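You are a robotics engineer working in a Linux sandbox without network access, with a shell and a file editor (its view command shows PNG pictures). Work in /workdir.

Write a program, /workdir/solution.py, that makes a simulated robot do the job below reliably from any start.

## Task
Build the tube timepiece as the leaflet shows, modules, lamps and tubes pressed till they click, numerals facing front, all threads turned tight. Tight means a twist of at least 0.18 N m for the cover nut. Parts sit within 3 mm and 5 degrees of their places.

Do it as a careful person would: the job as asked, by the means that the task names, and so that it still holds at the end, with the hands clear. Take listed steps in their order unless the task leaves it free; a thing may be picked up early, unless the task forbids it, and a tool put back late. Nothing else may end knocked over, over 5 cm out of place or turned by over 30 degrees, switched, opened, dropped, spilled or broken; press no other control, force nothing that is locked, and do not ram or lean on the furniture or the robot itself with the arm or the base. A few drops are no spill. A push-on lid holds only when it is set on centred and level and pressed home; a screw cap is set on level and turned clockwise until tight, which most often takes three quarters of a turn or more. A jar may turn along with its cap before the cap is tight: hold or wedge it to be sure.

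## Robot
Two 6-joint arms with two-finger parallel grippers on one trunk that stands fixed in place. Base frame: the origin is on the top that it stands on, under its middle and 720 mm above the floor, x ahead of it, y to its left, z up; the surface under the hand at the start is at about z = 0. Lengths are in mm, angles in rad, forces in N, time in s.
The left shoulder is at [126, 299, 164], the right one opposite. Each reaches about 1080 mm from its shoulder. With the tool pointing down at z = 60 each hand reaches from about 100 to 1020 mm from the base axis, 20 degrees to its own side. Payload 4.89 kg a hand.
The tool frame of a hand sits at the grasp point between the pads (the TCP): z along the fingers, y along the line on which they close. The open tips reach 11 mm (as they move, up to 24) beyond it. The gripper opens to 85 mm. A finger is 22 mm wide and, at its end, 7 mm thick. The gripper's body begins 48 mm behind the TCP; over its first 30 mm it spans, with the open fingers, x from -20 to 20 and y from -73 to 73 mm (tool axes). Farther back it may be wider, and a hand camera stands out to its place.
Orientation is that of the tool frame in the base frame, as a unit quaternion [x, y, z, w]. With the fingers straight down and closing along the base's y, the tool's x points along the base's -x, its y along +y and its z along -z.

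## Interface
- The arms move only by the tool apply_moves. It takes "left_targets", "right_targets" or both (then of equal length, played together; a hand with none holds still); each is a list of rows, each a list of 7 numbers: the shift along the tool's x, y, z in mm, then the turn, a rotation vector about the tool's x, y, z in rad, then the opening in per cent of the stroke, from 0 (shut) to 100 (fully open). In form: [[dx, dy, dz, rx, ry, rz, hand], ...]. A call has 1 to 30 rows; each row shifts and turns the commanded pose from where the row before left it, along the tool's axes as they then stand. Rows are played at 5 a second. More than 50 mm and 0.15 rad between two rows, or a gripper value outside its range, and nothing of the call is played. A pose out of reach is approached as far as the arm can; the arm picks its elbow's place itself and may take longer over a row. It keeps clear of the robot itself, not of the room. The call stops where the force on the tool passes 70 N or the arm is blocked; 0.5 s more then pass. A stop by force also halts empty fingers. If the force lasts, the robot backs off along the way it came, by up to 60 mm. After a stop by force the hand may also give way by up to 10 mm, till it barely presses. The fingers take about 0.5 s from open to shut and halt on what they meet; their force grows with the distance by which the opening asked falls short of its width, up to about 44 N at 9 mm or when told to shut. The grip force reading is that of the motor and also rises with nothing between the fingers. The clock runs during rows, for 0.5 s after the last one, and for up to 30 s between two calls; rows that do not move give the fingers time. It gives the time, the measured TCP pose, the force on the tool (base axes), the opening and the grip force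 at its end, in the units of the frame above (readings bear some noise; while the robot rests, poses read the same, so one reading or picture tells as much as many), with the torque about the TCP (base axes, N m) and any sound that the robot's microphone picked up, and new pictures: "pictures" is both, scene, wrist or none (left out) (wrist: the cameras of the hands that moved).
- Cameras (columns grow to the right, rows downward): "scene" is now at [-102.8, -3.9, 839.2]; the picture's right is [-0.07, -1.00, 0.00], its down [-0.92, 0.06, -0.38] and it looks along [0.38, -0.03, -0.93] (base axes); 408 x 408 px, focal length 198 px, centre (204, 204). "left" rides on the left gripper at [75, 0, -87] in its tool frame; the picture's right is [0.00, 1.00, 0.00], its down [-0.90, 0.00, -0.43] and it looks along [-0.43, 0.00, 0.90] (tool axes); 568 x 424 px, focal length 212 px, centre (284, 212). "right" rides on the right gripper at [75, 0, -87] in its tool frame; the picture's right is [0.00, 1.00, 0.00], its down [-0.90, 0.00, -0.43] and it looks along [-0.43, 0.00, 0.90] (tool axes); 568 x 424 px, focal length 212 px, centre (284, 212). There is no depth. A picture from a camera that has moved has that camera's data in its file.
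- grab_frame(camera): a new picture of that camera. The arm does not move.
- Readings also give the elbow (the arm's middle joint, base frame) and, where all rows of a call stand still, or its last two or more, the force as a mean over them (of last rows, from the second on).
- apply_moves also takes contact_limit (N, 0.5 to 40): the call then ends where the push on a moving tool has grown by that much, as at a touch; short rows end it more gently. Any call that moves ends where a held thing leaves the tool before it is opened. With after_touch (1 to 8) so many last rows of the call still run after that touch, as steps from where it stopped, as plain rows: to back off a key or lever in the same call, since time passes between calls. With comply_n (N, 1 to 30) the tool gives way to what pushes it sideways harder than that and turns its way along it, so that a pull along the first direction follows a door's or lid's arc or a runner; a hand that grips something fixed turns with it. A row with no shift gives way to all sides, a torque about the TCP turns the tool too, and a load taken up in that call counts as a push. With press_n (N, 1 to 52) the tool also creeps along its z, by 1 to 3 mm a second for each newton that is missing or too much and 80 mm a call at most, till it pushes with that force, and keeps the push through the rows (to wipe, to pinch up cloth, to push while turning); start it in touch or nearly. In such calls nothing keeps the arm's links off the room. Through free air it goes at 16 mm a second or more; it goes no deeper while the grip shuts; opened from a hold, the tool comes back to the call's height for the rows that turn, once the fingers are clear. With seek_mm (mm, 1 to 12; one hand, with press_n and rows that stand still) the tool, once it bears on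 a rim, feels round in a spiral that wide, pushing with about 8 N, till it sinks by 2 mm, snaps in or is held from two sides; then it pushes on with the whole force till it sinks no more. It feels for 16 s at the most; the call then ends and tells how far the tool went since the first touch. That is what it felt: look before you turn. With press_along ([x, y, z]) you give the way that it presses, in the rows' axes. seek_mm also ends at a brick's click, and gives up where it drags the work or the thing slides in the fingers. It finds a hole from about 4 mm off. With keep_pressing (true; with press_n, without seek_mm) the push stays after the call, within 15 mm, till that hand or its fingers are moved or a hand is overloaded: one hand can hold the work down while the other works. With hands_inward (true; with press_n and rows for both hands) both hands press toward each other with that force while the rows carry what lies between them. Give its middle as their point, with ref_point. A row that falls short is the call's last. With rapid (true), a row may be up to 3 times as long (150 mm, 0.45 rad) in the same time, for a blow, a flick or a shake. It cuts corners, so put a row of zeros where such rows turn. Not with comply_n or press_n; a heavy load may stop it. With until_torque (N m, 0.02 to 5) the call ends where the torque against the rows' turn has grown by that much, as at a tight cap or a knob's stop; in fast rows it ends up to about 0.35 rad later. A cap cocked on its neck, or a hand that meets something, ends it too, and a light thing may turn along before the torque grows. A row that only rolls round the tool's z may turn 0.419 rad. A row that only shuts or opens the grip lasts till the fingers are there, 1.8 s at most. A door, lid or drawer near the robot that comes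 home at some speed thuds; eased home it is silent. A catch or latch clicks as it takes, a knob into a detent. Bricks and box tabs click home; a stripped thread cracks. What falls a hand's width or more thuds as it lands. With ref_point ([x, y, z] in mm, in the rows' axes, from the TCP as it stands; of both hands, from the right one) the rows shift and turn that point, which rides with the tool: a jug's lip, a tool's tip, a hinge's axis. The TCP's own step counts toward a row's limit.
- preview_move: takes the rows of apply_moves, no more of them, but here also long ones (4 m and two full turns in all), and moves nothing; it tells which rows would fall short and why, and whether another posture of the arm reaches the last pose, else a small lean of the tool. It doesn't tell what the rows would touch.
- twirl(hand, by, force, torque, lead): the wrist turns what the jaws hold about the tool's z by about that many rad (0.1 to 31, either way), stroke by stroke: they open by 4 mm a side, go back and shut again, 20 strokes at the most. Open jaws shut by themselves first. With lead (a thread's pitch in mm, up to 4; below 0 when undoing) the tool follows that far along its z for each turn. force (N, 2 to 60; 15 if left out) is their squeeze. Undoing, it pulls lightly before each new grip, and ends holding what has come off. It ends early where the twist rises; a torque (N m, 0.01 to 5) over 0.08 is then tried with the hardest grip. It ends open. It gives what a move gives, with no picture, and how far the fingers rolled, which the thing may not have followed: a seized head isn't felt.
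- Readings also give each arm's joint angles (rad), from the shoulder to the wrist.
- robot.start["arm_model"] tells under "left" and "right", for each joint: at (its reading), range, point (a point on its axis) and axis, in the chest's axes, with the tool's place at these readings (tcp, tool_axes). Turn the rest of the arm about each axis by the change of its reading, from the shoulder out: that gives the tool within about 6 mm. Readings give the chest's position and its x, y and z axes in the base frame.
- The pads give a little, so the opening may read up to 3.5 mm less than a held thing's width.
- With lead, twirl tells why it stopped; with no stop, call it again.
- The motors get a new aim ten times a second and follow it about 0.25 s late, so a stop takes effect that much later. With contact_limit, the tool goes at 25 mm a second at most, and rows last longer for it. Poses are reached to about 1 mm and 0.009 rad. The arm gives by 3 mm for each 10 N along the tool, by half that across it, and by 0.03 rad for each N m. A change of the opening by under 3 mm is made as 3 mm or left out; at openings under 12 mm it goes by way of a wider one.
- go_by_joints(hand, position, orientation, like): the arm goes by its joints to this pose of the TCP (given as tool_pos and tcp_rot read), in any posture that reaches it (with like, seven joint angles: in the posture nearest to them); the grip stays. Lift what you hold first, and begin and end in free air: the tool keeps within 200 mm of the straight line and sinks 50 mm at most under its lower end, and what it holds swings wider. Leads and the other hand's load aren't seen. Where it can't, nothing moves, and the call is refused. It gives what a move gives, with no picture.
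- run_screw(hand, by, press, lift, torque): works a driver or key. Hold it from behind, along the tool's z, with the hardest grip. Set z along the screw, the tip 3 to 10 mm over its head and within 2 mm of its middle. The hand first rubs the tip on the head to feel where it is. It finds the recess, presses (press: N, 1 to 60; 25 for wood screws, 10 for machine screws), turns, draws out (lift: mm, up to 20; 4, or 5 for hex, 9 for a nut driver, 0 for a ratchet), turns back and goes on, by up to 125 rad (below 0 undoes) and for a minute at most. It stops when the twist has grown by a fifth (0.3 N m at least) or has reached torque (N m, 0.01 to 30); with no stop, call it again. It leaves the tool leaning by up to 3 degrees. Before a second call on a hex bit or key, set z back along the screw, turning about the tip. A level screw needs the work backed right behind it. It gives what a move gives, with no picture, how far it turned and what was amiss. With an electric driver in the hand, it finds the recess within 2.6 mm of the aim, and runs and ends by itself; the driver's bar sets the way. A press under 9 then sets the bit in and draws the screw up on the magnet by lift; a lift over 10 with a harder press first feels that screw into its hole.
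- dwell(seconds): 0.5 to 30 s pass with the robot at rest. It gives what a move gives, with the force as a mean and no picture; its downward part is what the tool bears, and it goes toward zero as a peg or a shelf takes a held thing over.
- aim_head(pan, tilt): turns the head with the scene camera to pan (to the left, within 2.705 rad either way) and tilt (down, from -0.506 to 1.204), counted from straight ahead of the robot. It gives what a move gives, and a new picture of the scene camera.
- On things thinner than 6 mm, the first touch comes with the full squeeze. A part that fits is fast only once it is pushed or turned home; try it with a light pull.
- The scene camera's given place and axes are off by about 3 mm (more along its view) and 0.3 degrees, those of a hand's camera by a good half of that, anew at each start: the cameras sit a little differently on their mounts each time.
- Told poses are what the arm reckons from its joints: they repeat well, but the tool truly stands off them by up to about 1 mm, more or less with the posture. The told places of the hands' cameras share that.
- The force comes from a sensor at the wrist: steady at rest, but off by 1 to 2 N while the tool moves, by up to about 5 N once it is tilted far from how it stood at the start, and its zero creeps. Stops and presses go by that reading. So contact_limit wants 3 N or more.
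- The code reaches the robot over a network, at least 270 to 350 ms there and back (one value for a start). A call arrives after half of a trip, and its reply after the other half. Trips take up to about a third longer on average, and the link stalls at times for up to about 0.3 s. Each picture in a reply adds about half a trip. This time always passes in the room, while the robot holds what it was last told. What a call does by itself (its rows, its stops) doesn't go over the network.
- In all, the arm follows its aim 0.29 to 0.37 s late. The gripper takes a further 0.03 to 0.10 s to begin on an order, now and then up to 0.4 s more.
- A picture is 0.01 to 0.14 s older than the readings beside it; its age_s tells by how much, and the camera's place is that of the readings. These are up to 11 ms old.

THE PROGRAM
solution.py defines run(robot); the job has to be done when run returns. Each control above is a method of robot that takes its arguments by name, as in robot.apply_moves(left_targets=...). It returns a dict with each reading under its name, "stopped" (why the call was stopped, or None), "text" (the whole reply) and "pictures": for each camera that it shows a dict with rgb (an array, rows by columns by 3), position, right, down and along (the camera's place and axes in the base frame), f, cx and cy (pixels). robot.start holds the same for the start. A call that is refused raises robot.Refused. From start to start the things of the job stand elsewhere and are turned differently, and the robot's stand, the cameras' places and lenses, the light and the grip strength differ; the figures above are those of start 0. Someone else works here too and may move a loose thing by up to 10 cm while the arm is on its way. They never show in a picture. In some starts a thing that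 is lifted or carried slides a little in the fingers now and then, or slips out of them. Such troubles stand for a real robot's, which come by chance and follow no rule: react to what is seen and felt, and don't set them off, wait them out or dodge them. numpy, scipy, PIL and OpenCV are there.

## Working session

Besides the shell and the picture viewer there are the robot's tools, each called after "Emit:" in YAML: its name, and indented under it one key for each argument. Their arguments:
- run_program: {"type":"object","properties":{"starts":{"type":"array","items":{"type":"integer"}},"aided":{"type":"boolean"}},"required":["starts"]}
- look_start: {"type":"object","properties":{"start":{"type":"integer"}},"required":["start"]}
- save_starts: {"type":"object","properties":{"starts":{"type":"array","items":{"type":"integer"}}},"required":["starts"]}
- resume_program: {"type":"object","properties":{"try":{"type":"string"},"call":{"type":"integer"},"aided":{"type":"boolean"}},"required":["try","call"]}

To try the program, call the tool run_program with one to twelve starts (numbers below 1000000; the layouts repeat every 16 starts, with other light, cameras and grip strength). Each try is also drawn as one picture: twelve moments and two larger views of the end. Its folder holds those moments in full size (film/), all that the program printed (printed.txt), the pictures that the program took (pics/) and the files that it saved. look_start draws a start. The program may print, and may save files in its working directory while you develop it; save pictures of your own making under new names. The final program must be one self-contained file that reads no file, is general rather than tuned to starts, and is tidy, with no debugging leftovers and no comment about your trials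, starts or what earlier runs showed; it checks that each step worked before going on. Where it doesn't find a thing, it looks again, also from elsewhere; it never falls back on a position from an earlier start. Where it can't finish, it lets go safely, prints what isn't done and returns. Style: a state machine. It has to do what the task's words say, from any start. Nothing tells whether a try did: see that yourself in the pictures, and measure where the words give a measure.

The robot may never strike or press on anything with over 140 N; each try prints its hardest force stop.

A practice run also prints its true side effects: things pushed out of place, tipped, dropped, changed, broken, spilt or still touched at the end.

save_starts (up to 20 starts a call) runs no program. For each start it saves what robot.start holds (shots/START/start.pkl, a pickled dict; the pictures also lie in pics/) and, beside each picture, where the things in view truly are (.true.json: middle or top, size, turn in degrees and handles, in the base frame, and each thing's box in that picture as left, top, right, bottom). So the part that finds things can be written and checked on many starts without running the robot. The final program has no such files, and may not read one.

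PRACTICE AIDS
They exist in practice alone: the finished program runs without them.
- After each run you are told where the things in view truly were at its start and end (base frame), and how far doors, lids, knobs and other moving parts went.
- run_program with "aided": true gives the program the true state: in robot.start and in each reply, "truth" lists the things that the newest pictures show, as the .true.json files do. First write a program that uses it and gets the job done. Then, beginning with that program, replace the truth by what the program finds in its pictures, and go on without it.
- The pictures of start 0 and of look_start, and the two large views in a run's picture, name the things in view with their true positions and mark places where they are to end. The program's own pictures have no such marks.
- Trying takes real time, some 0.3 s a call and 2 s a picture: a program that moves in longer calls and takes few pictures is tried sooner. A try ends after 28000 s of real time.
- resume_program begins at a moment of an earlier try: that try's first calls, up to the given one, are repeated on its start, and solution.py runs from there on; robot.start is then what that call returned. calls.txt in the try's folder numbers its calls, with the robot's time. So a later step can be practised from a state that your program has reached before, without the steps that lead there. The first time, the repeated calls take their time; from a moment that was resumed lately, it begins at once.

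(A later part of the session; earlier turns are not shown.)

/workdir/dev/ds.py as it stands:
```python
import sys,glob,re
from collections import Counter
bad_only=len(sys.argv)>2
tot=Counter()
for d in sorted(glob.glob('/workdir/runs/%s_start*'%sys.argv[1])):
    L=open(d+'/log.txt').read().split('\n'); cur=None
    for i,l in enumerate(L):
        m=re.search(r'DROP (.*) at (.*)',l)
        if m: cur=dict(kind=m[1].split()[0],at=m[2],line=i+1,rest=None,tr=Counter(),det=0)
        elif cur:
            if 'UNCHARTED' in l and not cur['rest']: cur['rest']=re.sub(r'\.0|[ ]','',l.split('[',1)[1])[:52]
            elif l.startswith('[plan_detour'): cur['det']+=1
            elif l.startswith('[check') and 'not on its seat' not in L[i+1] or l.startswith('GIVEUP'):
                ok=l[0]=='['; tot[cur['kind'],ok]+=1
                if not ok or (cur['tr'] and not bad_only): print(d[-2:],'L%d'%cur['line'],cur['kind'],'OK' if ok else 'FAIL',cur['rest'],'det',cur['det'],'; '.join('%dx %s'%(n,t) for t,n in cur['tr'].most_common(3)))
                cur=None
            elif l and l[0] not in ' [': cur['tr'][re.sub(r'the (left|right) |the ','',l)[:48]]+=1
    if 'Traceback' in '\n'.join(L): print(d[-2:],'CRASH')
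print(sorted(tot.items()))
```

Emit:
run_program:
  starts: [64,65,66,67,68,69,70,71,72,73,74,75]
  aided: true

```text
start 64: the program ran to its end; ended at 2647 s after 1297 calls; force stops 0; side effects: none; picture: runs/048_start64/film.png
truly, at the start (base frame, mm): clock plinth middle [188.0, 87.0, 26.0], turned -124.0 degrees; cover spacer middle [312.0, -278.0, 6.0], turned 169.0 degrees; cover spacer middle [289.0, -324.0, 6.0], turned -17.0 degrees; clock cover middle [374.0, 40.0, 14.0], turned -92.0 degrees; supply module middle [257.0, -478.0, 10.0], turned 91.0 degrees; controller module middle [405.0, -255.0, 16.0], turned -92.0 degrees; timekeeper module middle [408.0, -178.0, 16.0], turned -92.0 degrees; cover nut middle [242.0, -156.0, 8.0], turned -41.0 degrees; cover nut middle [310.0, -215.0, 8.0], turned 75.0 degrees; digit tube middle [307.0, 423.0, 39.0], turned -91.0 degrees; digit tube middle [359.0, 422.0, 39.0], turned -56.0 degrees; digit tube middle [306.0, 373.0, 39.0], turned -111.0 degrees; digit tube middle [358.0, 372.0, 39.0], turned -81.0 degrees; digit tube middle [305.0, 323.0, 39.0], turned -131.0 degrees; digit tube middle [357.0, 322.0, 39.0], turned -76.0 degrees; dot lamp middle [304.0, 273.0, 29.0], turned -91.0 degrees
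truly, at the end (base frame, mm): clock plinth middle [189.0, 87.0, 26.0], turned -124.0 degrees; cover spacer middle [106.0, -1.0, 34.0], turned -80.0 degrees; clock cover middle [174.0, 98.0, 42.0], turned 56.0 degrees; supply module middle [267.0, -65.0, 11.0], turned -150.0 degrees; timekeeper module middle [294.0, 26.0, 11.0], turned -7.0 degrees; cover nut middle [106.0, -1.0, 51.0], turned 81.0 degrees; cover nut middle [241.0, 197.0, 51.0], turned -94.0 degrees

start 65: the program ran to its end; ended at 2580 s after 1226 calls; force stops 0; side effects: none; picture: runs/048_start65/film.png
truly, at the start (base frame, mm): clock plinth middle [186.0, -1.0, 26.0], turned 123.0 degrees; clock cover middle [402.0, -30.0, 14.0], turned -90.0 degrees; controller module middle [332.0, -283.0, 16.0], turned -88.0 degrees; digit tube middle [287.0, 326.0, 39.0], turned -70.0 degrees; digit tube middle [336.0, 344.0, 39.0], turned -35.0 degrees; digit tube middle [304.0, 279.0, 39.0], turned -90.0 degrees; digit tube middle [353.0, 297.0, 39.0], turned -60.0 degrees; digit tube middle [322.0, 232.0, 39.0], turned -110.0 degrees; digit tube middle [370.0, 250.0, 39.0], turned -55.0 degrees; dot lamp middle [339.0, 185.0, 29.0], turned -70.0 degrees; dot lamp middle [387.0, 203.0, 29.0], turned -70.0 degrees; leaflet middle [541.0, 345.0, 133.0], turned 90.0 degrees; leaflet middle [555.0, -100.0, 133.0], turned -88.0 degrees; tube holder middle [337.0, 265.0, 7.0], turned -70.0 degrees; hood nut middle [725.0, 246.0, 125.0], turned 90.0 degrees; cover rest middle [402.0, -30.0, 6.0], turned -90.0 degrees
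truly, at the end (base frame, mm): clock plinth middle [187.0, 1.0, 26.0], turned 122.0 degrees; clock cover middle [204.0, 12.0, 42.0], turned 122.0 degrees; supply module middle [288.0, 72.0, 11.0], turned -172.0 degrees; controller module middle [167.0, -11.0, 38.0], turned 122.0 degrees; cover nut middle [267.0, -90.0, 51.0], turned -73.0 degrees; cover nut middle [140.0, 113.0, 51.0], turned 61.0 degrees; digit tube middle [245.0, 189.0, 9.0], turned 23.0 degrees

start 66: the program ran to its end; ended at 2131 s after 1094 calls; force stops 0; side effects: none; picture: runs/048_start66/film.png
truly, at the start (base frame, mm): clock plinth middle [166.0, 194.0, 26.0], turned -34.0 degrees; cover spacer middle [197.0, -188.0, 6.0], turned -64.0 degrees; cover spacer middle [275.0, 38.0, 6.0], turned 17.0 degrees; clock cover middle [369.0, 299.0, 14.0], turned -98.0 degrees; supply module middle [371.0, -239.0, 10.0], turned -2.0 degrees; controller module middle [385.0, -62.0, 16.0], turned -96.0 degrees; timekeeper module middle [393.0, 16.0, 16.0], turned -96.0 degrees; cover nut middle [265.0, -6.0, 8.0], turned 139.0 degrees; cover nut middle [338.0, 91.0, 8.0], turned 15.0 degrees; digit tube middle [241.0, 574.0, 39.0], turned -90.0 degrees; digit tube middle [293.0, 574.0, 39.0], turned -55.0 degrees; digit tube middle [241.0, 524.0, 39.0], turned -110.0 degrees; digit tube middle [293.0, 524.0, 39.0], turned -80.0 degrees; digit tube middle [241.0, 474.0, 39.0], turned -130.0 degrees; digit tube middle [293.0, 474.0, 39.0], turned -75.0 degrees; dot lamp middle [241.0, 424.0, 29.0], turned -90.0 degrees
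truly, at the end (base frame, mm): clock plinth middle [169.0, 186.0, 26.0], turned -33.0 degrees; cover spacer middle [259.0, 104.0, 34.0], turned 163.0 degrees; cover spacer middle [58.0, 236.0, 34.0], turned 37.0 degrees; clock cover middle [159.0, 170.0, 42.0], turned -33.0 degrees; supply module middle [120.0, 247.0, 39.0], turned -33.0 degrees; controller module middle [183.0, 206.0, 38.0], turned -34.0 degrees; timekeeper module middle [241.0, 167.0, 38.0], turned -32.0 degrees; cover nut middle [259.0, 104.0, 51.0], turned -175.0 degrees; cover nut middle [59.0, 236.0, 51.0], turned 54.0 degrees; digit tube middle [293.0, 574.0, 39.0], turned -55.0 degrees

start 67: the program ran to its end; ended at 2605 s after 1294 calls; force stops 0; side effects: none; picture: runs/048_start67/film.png
truly, at the start (base frame, mm): clock plinth middle [220.0, 118.0, 26.0], turned 112.0 degrees; cover spacer middle [263.0, -60.0, 6.0], turned -37.0 degrees; clock cover middle [384.0, 94.0, 14.0], turned -98.0 degrees; supply module middle [405.0, -288.0, 17.0], turned -90.0 degrees; controller module middle [405.0, -218.0, 16.0], turned -90.0 degrees; timekeeper module middle [405.0, -140.0, 16.0], turned -90.0 degrees; cover nut middle [268.0, -101.0, 8.0], turned -23.0 degrees; cover nut middle [351.0, -192.0, 8.0], turned 67.0 degrees; digit tube middle [294.0, 445.0, 39.0], turned -74.0 degrees; digit tube middle [343.0, 460.0, 39.0], turned -39.0 degrees; digit tube middle [308.0, 397.0, 39.0], turned -94.0 degrees; digit tube middle [358.0, 412.0, 39.0], turned -64.0 degrees; digit tube middle [322.0, 349.0, 39.0], turned -114.0 degrees; digit tube middle [372.0, 364.0, 39.0], turned -59.0 degrees; dot lamp middle [336.0, 302.0, 29.0], turned -74.0 degrees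; dot lamp middle [386.0, 316.0, 29.0], turned -74.0 degrees
truly, at the end (base frame, mm): clock plinth middle [213.0, 124.0, 26.0], turned 109.0 degrees; cover spacer middle [193.0, 244.0, 34.0], turned -55.0 degrees; cover spacer middle [261.0, 29.0, 35.0], turned -160.0 degrees; clock cover middle [292.0, 133.0, 2.0], turned -74.0 degrees; supply module middle [194.0, -89.0, 9.0], turned 74.0 degrees; controller module middle [190.0, 117.0, 38.0], turned 109.0 degrees; cover nut middle [269.0, 17.0, 51.0], turned 170.0 degrees; cover nut middle [193.0, 244.0, 51.0], turned -129.0 degrees

start 68: the program ran to its end; ended at 3090 s after 1402 calls; force stops 0; side effects: none; picture: runs/048_start68/film.png
truly, at the start (base frame, mm): clock plinth middle [184.0, 4.0, 26.0], turned 60.0 degrees; cover spacer middle [298.0, -177.0, 6.0], turned -66.0 degrees; clock cover middle [386.0, 38.0, 14.0], turned -96.0 degrees; supply module middle [404.0, -346.0, 17.0], turned -90.0 degrees; controller module middle [404.0, -276.0, 16.0], turned -90.0 degrees; timekeeper module middle [404.0, -198.0, 16.0], turned -90.0 degrees; cover nut middle [334.0, -294.0, 8.0], turned -115.0 degrees; digit tube middle [310.0, 377.0, 39.0], turned -112.0 degrees; digit tube middle [358.0, 358.0, 39.0], turned -77.0 degrees; digit tube middle [292.0, 331.0, 39.0], turned -132.0 degrees; digit tube middle [340.0, 312.0, 39.0], turned -102.0 degrees; digit tube middle [273.0, 284.0, 39.0], turned -152.0 degrees; digit tube middle [322.0, 265.0, 39.0], turned -97.0 degrees; dot lamp middle [308.0, 186.0, 6.0], turned -100.0 degrees; leaflet middle [554.0, -49.0, 133.0], turned -94.0 degrees; leaflet middle [541.0, 395.0, 133.0], turned 90.0 degrees
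truly, at the end (base frame, mm): clock plinth middle [180.0, 6.0, 26.0], turned 61.0 degrees; cover spacer middle [140.0, -109.0, 34.0], turned 72.0 degrees; cover spacer middle [254.0, 102.0, 34.0], turned 129.0 degrees; clock cover middle [287.0, 28.0, 28.0], turned -16.0 degrees; supply module middle [287.0, -89.0, 9.0], turned 20.0 degrees; controller module middle [160.0, 17.0, 38.0], turned 61.0 degrees; timekeeper module middle [280.0, 1.0, 9.0], turned 53.0 degrees; cover nut middle [255.0, 102.0, 51.0], turned -96.0 degrees; cover nut middle [140.0, -109.0, 51.0], turned 141.0 degrees

start 69: the program ran to its end; ended at 1967 s after 994 calls; force stops 1, the hardest at 70 N; side effects: none; picture: runs/048_start69/film.png
truly, at the start (base frame, mm): clock plinth middle [130.0, -135.0, 26.0], turned 7.0 degrees; clock cover middle [402.0, 20.0, 14.0], turned -90.0 degrees; supply module middle [335.0, -345.0, 17.0], turned -114.0 degrees; controller module middle [364.0, -281.0, 16.0], turned -114.0 degrees; timekeeper module middle [396.0, -210.0, 16.0], turned -114.0 degrees; digit tube middle [256.0, 310.0, 39.0], turned -98.0 degrees; leaflet middle [551.0, -46.0, 133.0], turned -87.0 degrees; hood nut middle [725.0, 296.0, 125.0], turned 90.0 degrees; leaflet middle [541.0, 395.0, 133.0], turned 90.0 degrees; inlet hood middle [725.0, 230.0, 127.0], turned 90.0 degrees; fleece cassette middle [725.0, 230.0, 100.0], turned 90.0 degrees; hood nut middle [725.0, 164.0, 125.0], turned 90.0 degrees; new cassette middle [725.0, 230.0, 80.0], turned 90.0 degrees; carbon cassette middle [725.0, 230.0, 60.0], turned 90.0 degrees; module holder middle [365.0, -279.0, 7.0], turned -114.0 degrees; cover rest middle [402.0, 20.0, 6.0],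 turned -90.0 degrees
truly, at the end (base frame, mm): clock plinth middle [130.0, -136.0, 26.0], turned 7.0 degrees; clock cover middle [132.0, -155.0, 42.0], turned 7.0 degrees; supply module middle [53.0, -121.0, 39.0], turned 7.0 degrees; controller module middle [128.0, -112.0, 38.0], turned 6.0 degrees; cover nut middle [13.0, -169.0, 51.0], turned 75.0 degrees; cover nut middle [251.0, -141.0, 51.0], turned -117.0 degrees

start 70: the program ran to its end; ended at 3182 s after 1612 calls; force stops 0; side effects: none; picture: runs/048_start70/film.png
truly, at the start (base frame, mm): clock plinth middle [178.0, 46.0, 26.0], turned -105.0 degrees; cover spacer middle [278.0, -310.0, 6.0], turned 114.0 degrees; clock cover middle [330.0, 38.0, 14.0], turned -95.0 degrees; supply module middle [354.0, -325.0, 17.0], turned -93.0 degrees; controller module middle [357.0, -255.0, 16.0], turned -93.0 degrees; timekeeper module middle [360.0, -177.0, 16.0], turned -93.0 degrees; cover nut middle [272.0, -222.0, 8.0], turned -80.0 degrees; cover nut middle [203.0, -191.0, 8.0], turned 1.0 degrees; digit tube middle [223.0, 408.0, 39.0], turned -90.0 degrees; digit tube middle [275.0, 408.0, 39.0], turned -55.0 degrees; digit tube middle [223.0, 358.0, 39.0], turned -110.0 degrees; digit tube middle [275.0, 358.0, 39.0], turned -80.0 degrees; digit tube middle [223.0, 308.0, 39.0], turned -130.0 degrees; digit tube middle [275.0, 308.0, 39.0], turned -75.0 degrees; dot lamp middle [223.0, 258.0, 29.0], turned -90.0 degrees; dot lamp middle [275.0, 258.0, 29.0], turned -90.0 degrees
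truly, at the end (base frame, mm): clock plinth middle [122.0, 51.0, 26.0], turned -85.0 degrees; cover spacer middle [278.0, -310.0, 6.0], turned 114.0 degrees; clock cover middle [103.0, 50.0, 42.0], turned 94.0 degrees; supply module middle [140.0, 128.0, 39.0], turned -85.0 degrees; controller module middle [254.0, -125.0, 11.0], turned -46.0 degrees; timekeeper module middle [199.0, -76.0, 9.0], turned -5.0 degrees; cover nut middle [113.0, -70.0, 51.0], turned -140.0 degrees; cover nut middle [94.0, 169.0, 51.0], turned 174.0 degrees; digit tube middle [223.0, 408.0, 39.0], turned -90.0 degrees; digit tube middle [275.0, 408.0, 39.0], turned -55.0 degrees; digit tube middle [223.0, 358.0, 39.0], turned -110.0 degrees; digit tube middle [275.0, 358.0, 39.0], turned -80.0 degrees; digit tube middle [223.0, 308.0, 39.0], turned -130.0 degrees; digit tube middle [275.0, 308.0, 39.0], turned -75.0 degrees; dot lamp middle [223.0, 258.0, 29.0], turned -90.0 degrees; dot lamp middle [275.0, 258.0, 29.0], turned -90.0 degrees

start 71: the program ran to its end; ended at 2963 s after 1379 calls; force stops 0; side effects: none; picture: runs/048_start71/film.png
truly, at the start (base frame, mm): clock plinth middle [201.0, 44.0, 26.0], turned -40.0 degrees; cover spacer middle [308.0, -205.0, 6.0], turned 135.0 degrees; cover spacer middle [367.0, -415.0, 6.0], turned 85.0 degrees; clock cover middle [398.0, 58.0, 14.0], turned -90.0 degrees; supply module middle [387.0, -346.0, 17.0], turned -83.0 degrees; controller module middle [379.0, -277.0, 16.0], turned -83.0 degrees; timekeeper module middle [371.0, -199.0, 16.0], turned -83.0 degrees; cover nut middle [193.0, -318.0, 8.0], turned 152.0 degrees; digit tube middle [342.0, 384.0, 39.0], turned -98.0 degrees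; digit tube middle [394.0, 377.0, 39.0], turned -63.0 degrees; digit tube middle [335.0, 334.0, 39.0], turned -118.0 degrees; digit tube middle [387.0, 327.0, 39.0], turned -88.0 degrees; digit tube middle [328.0, 285.0, 39.0], turned -138.0 degrees; digit tube middle [380.0, 278.0, 39.0], turned -83.0 degrees; dot lamp middle [321.0, 235.0, 29.0], turned -98.0 degrees; dot lamp middle [373.0, 228.0, 29.0], turned -98.0 degrees
truly, at the end (base frame, mm): clock plinth middle [201.0, 41.0, 26.0], turned -43.0 degrees; cover spacer middle [100.0, 109.0, 34.0], turned -166.0 degrees; cover spacer middle [275.0, -54.0, 34.0], turned -57.0 degrees; clock cover middle [238.0, 98.0, 29.0], turned 91.0 degrees; supply module middle [162.0, 110.0, 39.0], turned -43.0 degrees; controller module middle [235.0, -154.0, 11.0], turned 106.0 degrees; timekeeper module middle [268.0, 11.0, 38.0], turned -43.0 degrees; cover nut middle [276.0, -55.0, 51.0], turned 83.0 degrees; cover nut middle [100.0, 109.0, 51.0], turned -88.0 degrees; digit tube middle [342.0, 384.0, 39.0], turned -98.0 degrees; digit tube middle [394.0, 377.0, 39.0], turned -63.0 degrees; digit tube middle [335.0, 334.0, 39.0], turned -118.0 degrees; digit tube middle [328.0, 285.0, 39.0], turned -138.0 degrees; dot lamp middle [321.0, 235.0, 29.0], turned -98.0 degrees

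start 72: the program ran to its end; ended at 415 s after 168 calls; force stops 0; side effects: none; picture: runs/048_start72/film.png
truly, at the start (base frame, mm): clock plinth middle [142.0, 33.0, 26.0], turned 102.0 degrees; clock cover middle [332.0, 13.0, 14.0], turned -87.0 degrees; controller module middle [348.0, -360.0, 16.0], turned -86.0 degrees; digit tube middle [279.0, 373.0, 39.0], turned -85.0 degrees; digit tube middle [331.0, 378.0, 39.0], turned -50.0 degrees; digit tube middle [284.0, 323.0, 39.0], turned -105.0 degrees; digit tube middle [335.0, 328.0, 39.0], turned -75.0 degrees; digit tube middle [288.0, 273.0, 39.0], turned -125.0 degrees; digit tube middle [340.0, 278.0, 39.0], turned -70.0 degrees; dot lamp middle [293.0, 224.0, 29.0], turned -85.0 degrees; dot lamp middle [344.0, 228.0, 29.0], turned -85.0 degrees; leaflet middle [489.0, -100.0, 133.0], turned -90.0 degrees; hood nut middle [675.0, 114.0, 125.0], turned 90.0 degrees; leaflet middle [491.0, 345.0, 133.0], turned 90.0 degrees; clogged cassette middle [675.0, -45.0, 10.0], turned 90.0 degrees; inlet hood middle [675.0, 180.0, 127.0], turned 90.0 degrees
truly, at the end (base frame, mm): clock plinth middle [142.0, 33.0, 26.0], turned 102.0 degrees; cover spacer middle [183.0, -453.0, 6.0], turned -172.0 degrees; cover spacer middle [140.0, -305.0, 6.0], turned 21.0 degrees; clock cover middle [332.0, 13.0, 14.0], turned -87.0 degrees; supply module middle [409.0, -373.0, 12.0], turned -99.0 degrees; controller module middle [338.0, -365.0, 16.0], turned -87.0 degrees; timekeeper module middle [320.0, -234.0, 8.0], turned -134.0 degrees; cover nut middle [271.0, -322.0, 8.0], turned 87.0 degrees; cover nut middle [148.0, -372.0, 8.0], turned 102.0 degrees; digit tube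 middle [279.0, 373.0, 39.0], turned -85.0 degrees; digit tube middle [284.0, 323.0, 39.0], turned -105.0 degrees; digit tube middle [335.0, 328.0, 39.0], turned -75.0 degrees; digit tube middle [288.0, 273.0, 39.0], turned -125.0 degrees; digit tube middle [340.0, 278.0, 39.0], turned -70.0 degrees; dot lamp middle [293.0, 224.0, 29.0], turned -85.0 degrees; tube holder middle [312.0, 301.0, 7.0], turned -85.0 degrees
impl.py", line 5606, in insert
    raise IndexError(f"index {obj} is out of bounds for axis {axis} "
                     f"with size {N}")
IndexError: index 2 is out of bounds for axis 0 with size 1

start 73: the program ran to its end; ended at 2166 s after 1151 calls; force stops 0; side effects: none; picture: runs/048_start73/film.png
truly, at the start (base frame, mm): clock plinth middle [171.0, -100.0, 26.0], turned 63.0 degrees; clock cover middle [402.0, 20.0, 14.0], turned -90.0 degrees; supply module middle [405.0, -338.0, 17.0], turned -90.0 degrees; controller module middle [405.0, -268.0, 16.0], turned -90.0 degrees; timekeeper module middle [405.0, -190.0, 16.0], turned -90.0 degrees; cover nut middle [349.0, -331.0, 8.0], turned -14.0 degrees; cover nut middle [331.0, -206.0, 8.0], turned -64.0 degrees; digit tube middle [237.0, 306.0, 39.0], turned -73.0 degrees; digit tube middle [287.0, 322.0, 39.0], turned -38.0 degrees; digit tube middle [252.0, 259.0, 39.0], turned -93.0 degrees; digit tube middle [301.0, 274.0, 39.0], turned -63.0 degrees; digit tube middle [266.0, 211.0, 39.0], turned -113.0 degrees; digit tube middle [316.0, 226.0, 39.0], turned -58.0 degrees; hood nut middle [725.0, 296.0, 125.0], turned 90.0 degrees; leaflet middle [541.0, 395.0, 133.0], turned 90.0 degrees; leaflet middle [539.0, -50.0, 133.0], turned -90.0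 degrees
truly, at the end (base frame, mm): clock plinth middle [171.0, -99.0, 26.0], turned 62.0 degrees; clock cover middle [188.0, -107.0, 42.0], turned 62.0 degrees; supply module middle [115.0, -154.0, 39.0], turned 62.0 degrees; controller module middle [150.0, -88.0, 38.0], turned 62.0 degrees; timekeeper module middle [296.0, -146.0, 9.0], turned 167.0 degrees; cover nut middle [132.0, -214.0, 51.0], turned -30.0 degrees; cover nut middle [244.0, -2.0, 51.0], turned 76.0 degrees; digit tube middle [237.0, 306.0, 39.0], turned -73.0 degrees; digit tube middle [287.0, 322.0, 39.0], turned -38.0 degrees; digit tube middle [252.0, 259.0, 39.0], turned -93.0 degrees; digit tube middle [301.0, 274.0, 39.0], turned -63.0 degrees; digit tube middle [266.0, 211.0, 39.0], turned -113.0 degrees

start 74: the program ran to its end; ended at 2641 s after 1406 calls; force stops 0; side effects: gb pillar1 tipped; gb pillar1 was pushed out of place; picture: runs/048_start74/film.png
truly, at the start (base frame, mm): clock plinth middle [174.0, 244.0, 26.0], turned 7.0 degrees; cover spacer middle [246.0, 517.0, 6.0], turned 153.0 degrees; cover spacer middle [141.0, 485.0, 6.0], turned 94.0 degrees; clock cover middle [331.0, 553.0, 14.0], turned -83.0 degrees; supply module middle [355.0, 112.0, 17.0], turned -90.0 degrees; controller module middle [355.0, 182.0, 16.0], turned -90.0 degrees; timekeeper module middle [355.0, 260.0, 16.0], turned -90.0 degrees; cover nut middle [179.0, 445.0, 8.0], turned 152.0 degrees; cover nut middle [36.0, 105.0, 8.0], turned -36.0 degrees; digit tube middle [201.0, 836.0, 39.0], turned -115.0 degrees; digit tube middle [248.0, 814.0, 39.0], turned -80.0 degrees; digit tube middle [179.0, 791.0, 39.0], turned -135.0 degrees; digit tube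 middle [226.0, 769.0, 39.0], turned -105.0 degrees; digit tube middle [158.0, 746.0, 39.0], turned -155.0 degrees; digit tube middle [205.0, 724.0, 39.0], turned -100.0 degrees; dot lamp middle [137.0, 701.0, 29.0], turned -115.0 degrees
truly, at the end (base frame, mm): clock plinth middle [173.0, 243.0, 26.0], turned 8.0 degrees; cover spacer middle [57.0, 208.0, 34.0], turned 25.0 degrees; clock cover middle [217.0, 237.0, 43.0], turned -161.0 degrees; supply module middle [96.0, 257.0, 39.0], turned 8.0 degrees; controller module middle [170.0, 267.0, 38.0], turned 8.0 degrees; timekeeper module middle [239.0, 276.0, 38.0], turned 9.0 degrees; cover nut middle [295.0, 241.0, 52.0], turned 19.0 degrees; cover nut middle [57.0, 208.0, 51.0], turned 99.0 degrees; digit tube middle [201.0, 836.0, 39.0], turned -115.0 degrees; digit tube middle [248.0, 814.0, 39.0], turned -80.0 degrees; digit tube middle [179.0, 791.0, 39.0], turned -135.0 degrees; digit tube middle [226.0, 769.0, 39.0], turned -105.0 degrees; digit tube middle [158.0, 746.0, 39.0], turned -155.0 degrees; digit tube middle [205.0, 724.0, 39.0], turned -100.0 degrees

start 75: the program ran to its end; ended at 2157 s after 1103 calls; force stops 0; side effects: none; picture: runs/048_start75/film.png
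truly, at the start (base frame, mm): clock plinth middle [191.0, 155.0, 26.0], turned 77.0 degrees; cover spacer middle [339.0, -219.0, 6.0], turned 66.0 degrees; clock cover middle [352.0, -6.0, 14.0], turned -112.0 degrees; supply module middle [407.0, -372.0, 17.0], turned -89.0 degrees; controller module middle [407.0, -302.0, 16.0], turned -89.0 degrees; timekeeper module middle [406.0, -224.0, 16.0], turned -89.0 degrees; cover nut middle [311.0, -327.0, 8.0], turned 86.0 degrees; digit tube middle [310.0, 405.0, 39.0], turned -84.0 degrees; digit tube middle [361.0, 410.0, 39.0], turned -49.0 degrees; digit tube middle [315.0, 355.0, 39.0], turned -104.0 degrees; digit tube middle [367.0, 361.0, 39.0], turned -74.0 degrees; digit tube middle [321.0, 305.0, 39.0], turned -124.0 degrees; digit tube middle [373.0, 311.0, 39.0], turned -69.0 degrees; dot lamp middle [327.0, 256.0, 29.0], turned -84.0 degrees; dot lamp middle [326.0, 161.0, 6.0], turned -133.0 degrees; leaflet middle [539.0, -50.0, 133.0], turned -90.0 degrees
truly, at the end (base frame, mm): clock plinth middle [189.0, 155.0, 26.0], turned 78.0 degrees; cover spacer middle [234.0, 268.0, 34.0], turned 32.0 degrees; clock cover middle [208.0, 151.0, 42.0], turned 77.0 degrees; supply module middle [150.0, 87.0, 39.0], turned 77.0 degrees; controller module middle [166.0, 160.0, 38.0], turned 77.0 degrees
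```

```bash
cd /workdir; python3 dev/ds.py 048 | cut -c1-250; grep -n -A25 Traceback runs/048_start72/log.txt | cut -c1-160 | tail -30
```

```text
64 L45 supply FAIL ([417,-60,9],178)] det 6 5x take: fingers met something on their way to supp
64 L168 controller FAIL ([346,-81,15],157)] det 4 3x take: fingers did not close on controller module; 2x take: fingers met something on their way to cont
64 L286 timekeeper FAIL ([183,-80,9],180)] det 5 3x take: fingers met something on their way to time; 1x controller module is no longer where it was
65 L55 supply FAIL ([310,-391,11],120)] det 5 5x take: fingers met something on their way to supp; 1x take: fingers did not close on supply module; 1x lamp is no longer where it was
65 L230 timekeeper FAIL ([322,-113,11],108)] det 4 3x take: fingers met something on their way to time; 3x take: fingers did not close on timekeeper module
65 L389 spacer OK ([359,-81,7],90)] det 1 1x timekeeper module is no longer where it was
65 L444 cover OK ([283,4,28],11)] det 0 1x supply module is no longer where it was; 1x tube is no longer where it was
65 L503 nut OK ([163,48,57],90)] det 1 1x timekeeper module is no longer where it was
65 L584 nut OK ([287,-351,8],0)] det 0 2x take: fingers met something on their way to nut
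66 L90 controller OK ([245,122,39],115)] det 2 1x take: fingers met something on their way to cont
66 L182 timekeeper OK ([314,18,9],180)] det 3 1x nut is no longer where it was
66 L313 spacer OK ([88,245,35],90)] det 2 1x take: fingers did not close on spacer; 1x check: spacer is not on its seat
66 L465 nut OK ([260,47,10],36)] det 0 1x screw: nut came off its stud
67 L50 supply FAIL ([326,-28,11],113)] det 6 6x take: fingers met something on their way to supp
67 L176 controller OK ([421,-60,9],180)] det 2 1x supply module is no longer where it was
67 L252 timekeeper FAIL ([429,-61,9],180)] det 6 4x take: fingers met something on their way to time
67 L429 spacer OK ([262,16,35],90)] det 2 1x take: fingers did not close on spacer
67 L519 cover FAIL ([292,133,2],0)] det 8 8x plan_rough: no way to take cover
68 L46 supply FAIL ([206,-131,11],113)] det 6 5x take: fingers met something on their way to supp
68 L250 timekeeper FAIL ([228,-65,9],180)] det 8 2x take: fingers met something on their way to time; 1x lamp is no longer where it was
68 L458 cover FAIL ([289,23,32],8)] det 4 8x plan_rough: no way to take cover; 2x no free way for arm; trying another place to loo
68 L595 nut OK ([343,-43,14],143)] det 0 1x timekeeper module is no longer where it was; 1x nut is no longer where it was
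69 L144 timekeeper FAIL ([330,-179,9],180)] det 7 5x take: fingers met something on their way to time
69 L320 spacer OK ([254,-12,6],0)] det 3 2x plan_rough: no way to take spacer
70 L94 controller FAIL ([295,-161,9],180)] det 7 4x take: fingers met something on their way to cont
70 L218 timekeeper FAIL ([342,-227,23],180)] det 6 4x take: fingers met something on their way to time
70 L345 spacer FAIL ([241,78,6],0)] det 2 8x take: fingers did not close on spacer; 1x lamp is no longer where it was
70 L591 cover FAIL ([274,45,2],180)] det 0 7x take: fingers did not close on cover; 1x timekeeper module is no longer where it was; 1x check: cover is not on its seat
71 L108 controller FAIL ([347,-121,11],115)] det 8 5x take: fingers met something on their way to cont; 1x fetch: controller module is not as it was
71 L244 timekeeper OK ([370,-137,9],180)] det 4 2x take: fingers met something on their way to time
71 L437 spacer OK ([381,-368,20],0)] det 2 1x bring: arm stopped short: stopped in row 8 (righ
71 L536 cover FAIL ([234,54,38],21)] det 1 8x take: fingers did not close on cover
72 CRASH
73 L108 controller OK ([295,-53,11],115)] det 3 3x take: fingers met something on their way to cont; 1x lamp is no longer where it was
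73 L221 timekeeper FAIL ([367,-155,9],180)] det 4 2x align: timekeeper module does not go in
74 L230 spacer OK ([300,437,7],90),([141,485,6],0)] det 0 1x take: fingers did not close on spacer
74 L301 spacer OK ([321,289,7],90)] det 2 2x align: spacer does not go in
74 L598 cover FAIL ([218,242,43],12)] det 0 3x search: no cover is to be seen
75 L122 controller OK ([267,151,9],180)] det 5 2x take: fingers met something on their way to cont
75 L245 timekeeper OK ([359,151,9],180)] det 3 1x lamp is no longer where it was; 1x take: fingers met something on their way to time
75 L588 nut OK ([360,-276,8],0)] det 0 2x take: fingers met something on their way to nut
[(('controller', False), 3), (('controller', True), 8), (('cover', False), 5), (('cover', True), 6), (('nut', True), 22), (('spacer', False), 1), (('spacer', True), 21), (('supply', False), 4), (('supply', True), 7), (('timekeeper', False), 7), (('ti
75:Traceback (most recent call last):
76-  File "solution.py", line 2395, in run
77-    _builder[0].run()
78-    ~~~~~~~~~~~~~~~^^
79-  File "solution.py", line 1732, in run
80-    state = self.attempt(state, self.recover)
81-  File "solution.py", line 2418, in attempt
82-    r=_attempt(self,state,otherwise)
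83-  File "solution.py", line 1740, in attempt
84-    return state()
85-  File "solution.py", line 2364, in g
86-    try: return f(self)
87-                ~^^^^^^
88-  File "solution.py", line 2255, in recover
89-    arm.settle(on_grid(arm.aim))
90-    ~~~~~~~~~~^^^^^^^^^^^^^^^^^^
91-  File "solution.py", line 513, in settle
92-    hand=self.hand, position=tool[:3, 3].tolist(), like=np.insert(q, 2, 0).tolist(),
93-                                                        ~~~~~~~~~^^^^^^^^^
95-    raise IndexError(f"index {obj} is out of bounds for axis {axis} "
96-                     f"with size {N}")
97-IndexError: index 2 is out of bounds for axis 0 with size 1
98-
```

```bash
cd /workdir; cat src/k_build.py | sed -n 1,330p
```

```text
# ---------------------------------------------------------------- the state machine

PECKS = [np.zeros(3), np.zeros(3), *[reach * carry(turn(Z, angle), X) for reach, step in ((0.9, 60), (1.8, 45))
                        for angle in range(0, 360, step)]]
SNAPPING = (*MODULES, LAMP, TUBE)
TIGHT, PATIENCE = 0.28, 330


def aim_for(held, place, level=False):
    """The pose on the arm's grid that brings a held part to a place. A slight lean makes up for the grid."""
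    tool = place @ inverse(held)
    if level:
        turned = turn(Z, yaw_of(tool @ DOWN)) @ DOWN
        return on_grid(shifted(turned, place[:3, 3] - carry(turned, held[:3, 3])))
    point, lever = np.round(tool[:3, 3]), place[:3, 3] - tool[:3, 3]
    lean = np.cross(lever, (tool[:3, 3] - point) * (1, 1, 0)) / (lever @ lever)
    return pose(point, Rotation.from_rotvec(lean).as_matrix() @ tool[:3, :3])


class Builder:
    """Each state is a method that does one step and returns the next state.

    The part in work is the thing. It goes to a seat on the plinth or, where no hold brings it there, to a
    spare place in its holder or on the mat to be taken anew. It is engaged once it is in its socket.
    Each step, and each setback all the more, wears the patience down; each part that is seated restores it.
    """

    def __init__(self, robot):
        self.cell = Cell(robot)
        self.open = list(range(len(SEATS)))
        self.thing = self.grasp = self.host = self.taken = self.hint = None
        self.patience, self.pecks, self.setbacks, self.engaged, self.failed = PATIENCE, 0, 0, False, []

    @property
    def arm(self):
        return self.cell.arm

    @property
    def chart(self):
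        return self.cell.chart

    @property
    def kind(self):
        return SEATS[self.open[0]][0]

    @property
    def seat(self):
        """The number of the seat to which the part is going, or None if it goes to a spare place."""
        if self.host is not self.chart.plinth:
            return None
        return min(self.open, key=lambda seat: distance(SEATS[seat][1], self.grasp.seat))

    @property
    def place(self):
        """Where the part in hand is to go."""
        return self.host.frame @ self.grasp.seat if self.host else self.grasp.seat

    @property
    def height(self):
        """How far the part in hand is above its place."""
        return (self.arm.measured @ self.chart.held - self.place)[2, 3]

    def run(self):
        state = self.prepare
        while state and self.patience > 0:
            self.patience -= 1
            state = self.attempt(state, self.recover)
        for state in (self.carry_away, self.put_down, self.stand_up):
            self.attempt(state)
        if self.open:
            print('Not done:', ', '.join(SEATS[seat][0].name for seat in self.open))

    def attempt(self, state, otherwise=None):
        try:
            return state()
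        except (Trouble, self.cell.robot.Refused) as trouble:
            print(f'{state.__name__}: {trouble}')
            self.patience -= 20
            return otherwise

    # Finding the kit

    def prepare(self):
        """Stands both arms up, and finds the bench and the plinth with the scene camera."""
        cell = self.cell
        bench = find_mat([cell.overview(0.0)]) or find_mat([cell.overview(pan) for pan in (-0.6, 0.6)])
        if bench is None:
            raise Trouble('the mat does not show')
        cell.chart = Chart(bench)
        for hand in HANDS:
            cell.park(hand)
        view = cell.overview(0.0)
        cell.chart.bench = bench = find_mat([view]) or bench
        view.balance(bench, [])
        cell.chart.things.append(find_slab([Search(view, bench, [])], PLINTH, bench))
        return self.survey

    def survey(self):
        """Calibrates both hand cameras on the plinth and charts the bench."""
        bench, shots = self.chart.bench, []
        for hand in ('left', 'right'):
            shots += self.cell.calibrate(hand)
            for y in bench.left - 110 - 260 * np.arange(4):
                if (y > 0) == (hand == 'left'):
                    shots.append(self.cell.look_at((bench.far - 170, y, 0), WIDE, 10, hands=[hand]))
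        views = [self.cell.view(shot) for shot in shots if shot]
        self.chart.revise(views)
        self.chart.things += self.chart.find_module_holder(views)
        self.chart.floor = 0
        return self.choose

    def choose(self):
        """Picks the next part in the leaflet's order."""
        if not self.open:
            return None
        loose = self.chart.loose(self.kind)
        if not loose:
            return self.search
        self.thing = min(loose, key=lambda thing: (thing.bottom < 20, thing.middle[0]))
        return self.locate

    def search(self):
        """Looks for a missing part: round where it was last seen, then all over the bench."""
        chart, bench, known, eyes = self.chart, self.chart.bench, self.chart.loose(self.kind), []
        hint = chart.plinth.middle if self.hint is None else self.hint
        spots = lattice((130, bench.far - 110), bench.left - 50 - 180 * np.arange(6), [0])
        for spot in [hint * (1, 1, 0)] * 2 + sorted(spots, key=lambda spot: np.linalg.norm(spot - hint)):
            shot = self.cell.look_at(spot, 240, 20, eyes)
            if shot:
                eyes.append(shot.picture['position'])
                view = self.cell.view(shot)
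                chart.revise([view])
                if self.kind is TUBE and len(chart.all_of(TUBE)) < KIT[TUBE]:
                    chart.things += chart.find([view], TUBE, spot)[:1]
                if any(thing not in known for thing in chart.loose(self.kind)):
                    return self.choose
        self.patience -= 70
        raise Trouble(f'no {self.kind.name} is to be seen')

    def locate(self):
        """Measures from two sides how the chosen part lies."""
        chart, thing, views = self.chart, self.thing, []
        self.hint = thing.middle
        if thing.kind is TUBE and lean_of(thing.frame) < 5:
            return self.read_tube if thing.bottom < 20 else self.plan
        for _ in range(2):
            shot = self.cell.look_at(thing.middle, NEAR, 28, [view.eye for view in views])
            views += [self.cell.view(shot)] if shot else []
        if not views:
            raise Trouble(f'no view of the {thing.kind.name}')
        chart.things.remove(thing)
        found = chart.find(views, thing.kind, thing.middle, 40)
        if found:
            self.thing = min(found, key=lambda other: np.linalg.norm(other.middle - thing.middle))
            if thing.kind in MODULES:
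                free = chart.judge(views, self.thing, free=True)
                print('      level %.2f free %.2f lean %.0f'%(self.thing.merit,free.merit,lean_of(free.frame)))
                if free.merit > self.thing.merit + 0.05 or lean_of(self.thing.frame) > 5:
                    self.thing = free
            chart.note(self.thing)
        else:
            self.failed.append(thing.frame)
            if self.stubborn:
                chart.note(thing)
                return self.plan_rough
        chart.revise(views)
        return self.plan if self.thing in chart.things else self.choose

    def read_tube(self):
        """Measures where the chosen tube stands and which way its numeral faces."""
        chart, tube = self.chart, self.thing
        tube.frame = upright(*tube.frame[:2, 3], SUNK, yaw_of(tube.frame))
        for side in yaw_of(tube.frame) - 90 + np.array([0, 50, -50, 110, -110, 180]):
            shot = self.cell.look_at(carry(tube.frame, 11 * Z), NEAR, 42, side=side)
            if shot:
                view = self.cell.view(shot)
                chart.revise([view])
                if tube not in chart.things:
                    return self.choose
                tube.frame = chart.judge([view], tube).frame
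                frame = read_mark(view, tube.frame, solids_of(chart.apart_from(tube), glass=True))
                if frame is not None:
                    tube.frame = frame
                    return self.plan
        return self.plan_turn

    # Taking a part

    def open_seats(self):
        """The plinth, and the poses in which the chosen part may sit on it, each with a cost."""
        kind, plinth = self.thing.kind, self.chart.plinth
        step = 360 if kind is TUBE else kind.period or 15
        return plinth, [(0, frame) for seat in self.open if SEATS[seat][0] is kind
                        for frame in turned(plinth.frame @ SEATS[seat][1], step)]

    def spare_places(self):
        """Where else the chosen part can stand, and on what: in its holder if it has pins, else on the mat.

        It may be let go from a little higher. One that lies on its back may be turned only part of the way.
        """
        thing, kind, holders = self.thing, self.thing.kind, self.chart.all_of(TUBE_HOLDER)
        if holders and kind in (LAMP, TUBE):
            return holders[0], [(12 * drop, frame) for drop in (0, 2.5) for slot in self.chart.free_slots(kind, thing)
                                for frame in turned(shifted(slot, drop * Z), 15)]
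        spot = self.free_spot()
        tips = [0, *[sign * tip for tip in (40, 65, 85) if tip < lean_of(thing.frame) - 55 for sign in (1, -1)]]
        return None, [(2 * abs(tip) + 6 * drop, shifted(frame @ kind.lying(tip), drop * Z))
                      for tip in tips for drop in (0, 4, 7.5) for frame in turned(pose(spot), 30)]

    def better_lies(self):
        """Poses on a free spot in which the chosen part lies as it does now, best such that it can be stood up."""
        thing, (_, places) = self.thing, self.spare_places()
        lie = shifted(thing.frame, 2 * Z - np.append(thing.middle[:2], thing.bottom))
        frames = [spot @ lie for spot in turned(pose(self.free_spot()), 45)]
        grasps = [best_grasp(self.planners(), Thing(thing.kind, frame), places, None, self.arm.hand) for frame in frames]
        return None, [(grasp.cost if grasp else 300, frame) for grasp, frame in zip(grasps, frames)]

    @property
    def stubborn(self):
        """Whether two tries at the chosen part have failed where it lies, outside of its holder."""
        thing = self.thing
        in_holder = thing.kind in SLOTS and lean_of(thing.frame) < 5 and abs(thing.frame[2, 3] - SUNK) < 1.5
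        return not in_holder and sum(np.linalg.norm(miss[:2, 3] - thing.middle[:2]) < 40 for miss in self.failed) > 1

    def planners(self):
        return {hand: self.cell.planner(hand, self.thing) for hand in HANDS}

    def choose_grasp(self, host, seats, ways=holds):
        """Takes on the best way to bring the chosen part to one of the seats. Returns whether there is one."""
        grasp = best_grasp(self.planners(), self.thing, seats, self.plinth_if(host), self.arm.hand, self.failed, ways)
        if grasp:
            self.grasp = grasp
            self.head_for(host, grasp.seat)
        return bool(grasp)

    def plinth_if(self, host):
        return host.frame if host is self.chart.plinth else None

    def head_for(self, host, seat):
        self.host, self.grasp.seat = host, inverse(host.frame) @ seat if host else seat

    def plan(self):
        """Chooses the hand, the hold and the seat."""
        thing, (plinth, seats) = self.thing, self.open_seats()
        nearest = min(seats, key=lambda seat: distance(seat[1], thing.frame) + angle_between(seat[1], thing.frame) / 99)
        self.engaged = bool(lean_of(thing.frame) < 5
                            and np.all(np.abs(nearest[1] - thing.frame)[:3, 3] < (2, 2, thing.kind.entry)))
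        if self.stubborn and not self.engaged:
            return self.plan_rough
        if self.choose_grasp(plinth, [nearest] if self.engaged else seats):
            return self.fetch
        self.engaged = False
        return self.plan_detour

    def plan_detour(self):
        """Chooses how to set a part down elsewhere, when no hold brings it to its seat."""
        (plinth, seats), (host, places) = self.open_seats(), self.spare_places()
        onward = list(leading_on(self.planners(), self.thing.kind, places, seats, plinth.frame))
        if self.choose_grasp(host, onward) or self.choose_grasp(host, places) or self.choose_grasp(*self.better_lies()):
            return self.fetch
        return self.plan_rough

    def plan_rough(self):
        """Chooses how to catch a part that lies awkwardly, and move it to a free spot where it can settle."""
        if not self.choose_grasp(*self.better_lies(), rough_holds):
            raise Trouble(f'no way to take the {self.thing.kind.name}')
        return self.fetch

    def plan_turn(self):
        """Chooses how to turn a tube round in its holder, so that its hidden mark comes to light."""
        holder, places = self.spare_places()
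        if not self.choose_grasp(holder, [place for place in places if angle_between(place[1], self.thing.frame) > 115]):
            raise Trouble('no way to turn the tube round')
        return self.fetch

    def plan_anew(self):
        """Chooses another place for the part in hand. After two setbacks with this hold, it is a spare place."""
        planner, pinch = self.cell.planner(self.arm.hand), self.grasp.pinch
        for host, seats in [self.open_seats(), self.spare_places()][self.seat is None or self.setbacks > 1:]:
            _, seat = best_seat(planner, self.thing.kind, pinch, self.chart.held, seats, self.plinth_if(host))
            if seat is not None:
                self.head_for(host, seat)
                self.pecks = 0
                return self.bring
        raise Trouble(f'no place for the {self.thing.kind.name}')

    def free_spot(self):
        """A free spot on the bench near the chosen part that both hands can reach."""
        thing, bench = self.thing, self.chart.bench
        spots = lattice(np.arange(160, bench.far - 70, 15), np.arange(bench.left - MAT_LENGTH, bench.left, 15), [0])
        room = Clutter(solids_of(self.chart.apart_from(thing))).distances(spots + 10 * Z)
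        from_arms = np.hypot(spots[:, 0] - SHOULDER[0], np.abs(spots[:, 1]) + SHOULDER[1])
        ease = np.minimum(room, thing.kind.radius + 50) + np.minimum(from_arms, 300)
        ease -= np.maximum(np.abs(spots[:, 1]) - 280, 0)
        return spots[np.argmin(np.linalg.norm(spots - thing.middle, axis=1) - 20 * ease)]

    def fetch(self):
        """Goes over the part, makes sure that the robot accepts the whole way, and looks once more."""
        cell, thing, grasp = self.cell, self.thing, self.grasp
        tool, final = thing.frame @ inverse(grasp.held), self.place @ inverse(grasp.held)
        turns = [] if self.seat is None else working_turns(cell.planner(grasp.hand, thing), thing.kind, final,
                                                           grasp.pinch.width + RELEASE)
        cell.arms[grasp.hand].opening = grasp.opening
        try:
            cell.go(grasp.hand, *[backed(tool, length, grasp.slanted) for length in (HOVER, HOVER / 2, 0)])
            cell.way(self.arm, [shifted(final, HOVER * Z), final, *[spun(final, angle) for angle in turns]],
                     carry(grasp.held, thing.kind.points), thing)
        except Blocked:
            self.patience -= 4
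            return self.plan_rough if grasp.pinch.rough else self.plan_detour if self.seat is None else self.plan
        self.failed.append(tool)
        if not grasp.pinch.rough:
            seen = self.chart.judge([cell.view(cell.shoot())], thing)
            print('      hover',seen.merit,(seen.frame-thing.frame)[:3,3],angle_between(seen.frame,thing.frame))
            if seen.merit < 0.4:
                self.chart.things.remove(thing)
                raise Trouble(f'the {thing.kind.name} is not as it was')
            thing.frame = seen.frame
        return self.take

    def take(self):
        """Closes the fingers on the part and lifts it, unless it sits in its socket already."""
        arm, thing, grasp = self.arm, self.thing, self.grasp
        tool = thing.frame @ inverse(grasp.held)
        arm.line(on_grid(backed(tool, 24, grasp.slanted)))
        arm.settle(arm.aim)
        unloaded = arm.force[2]
        if arm.feel(on_grid(tool), 6, 4):
```

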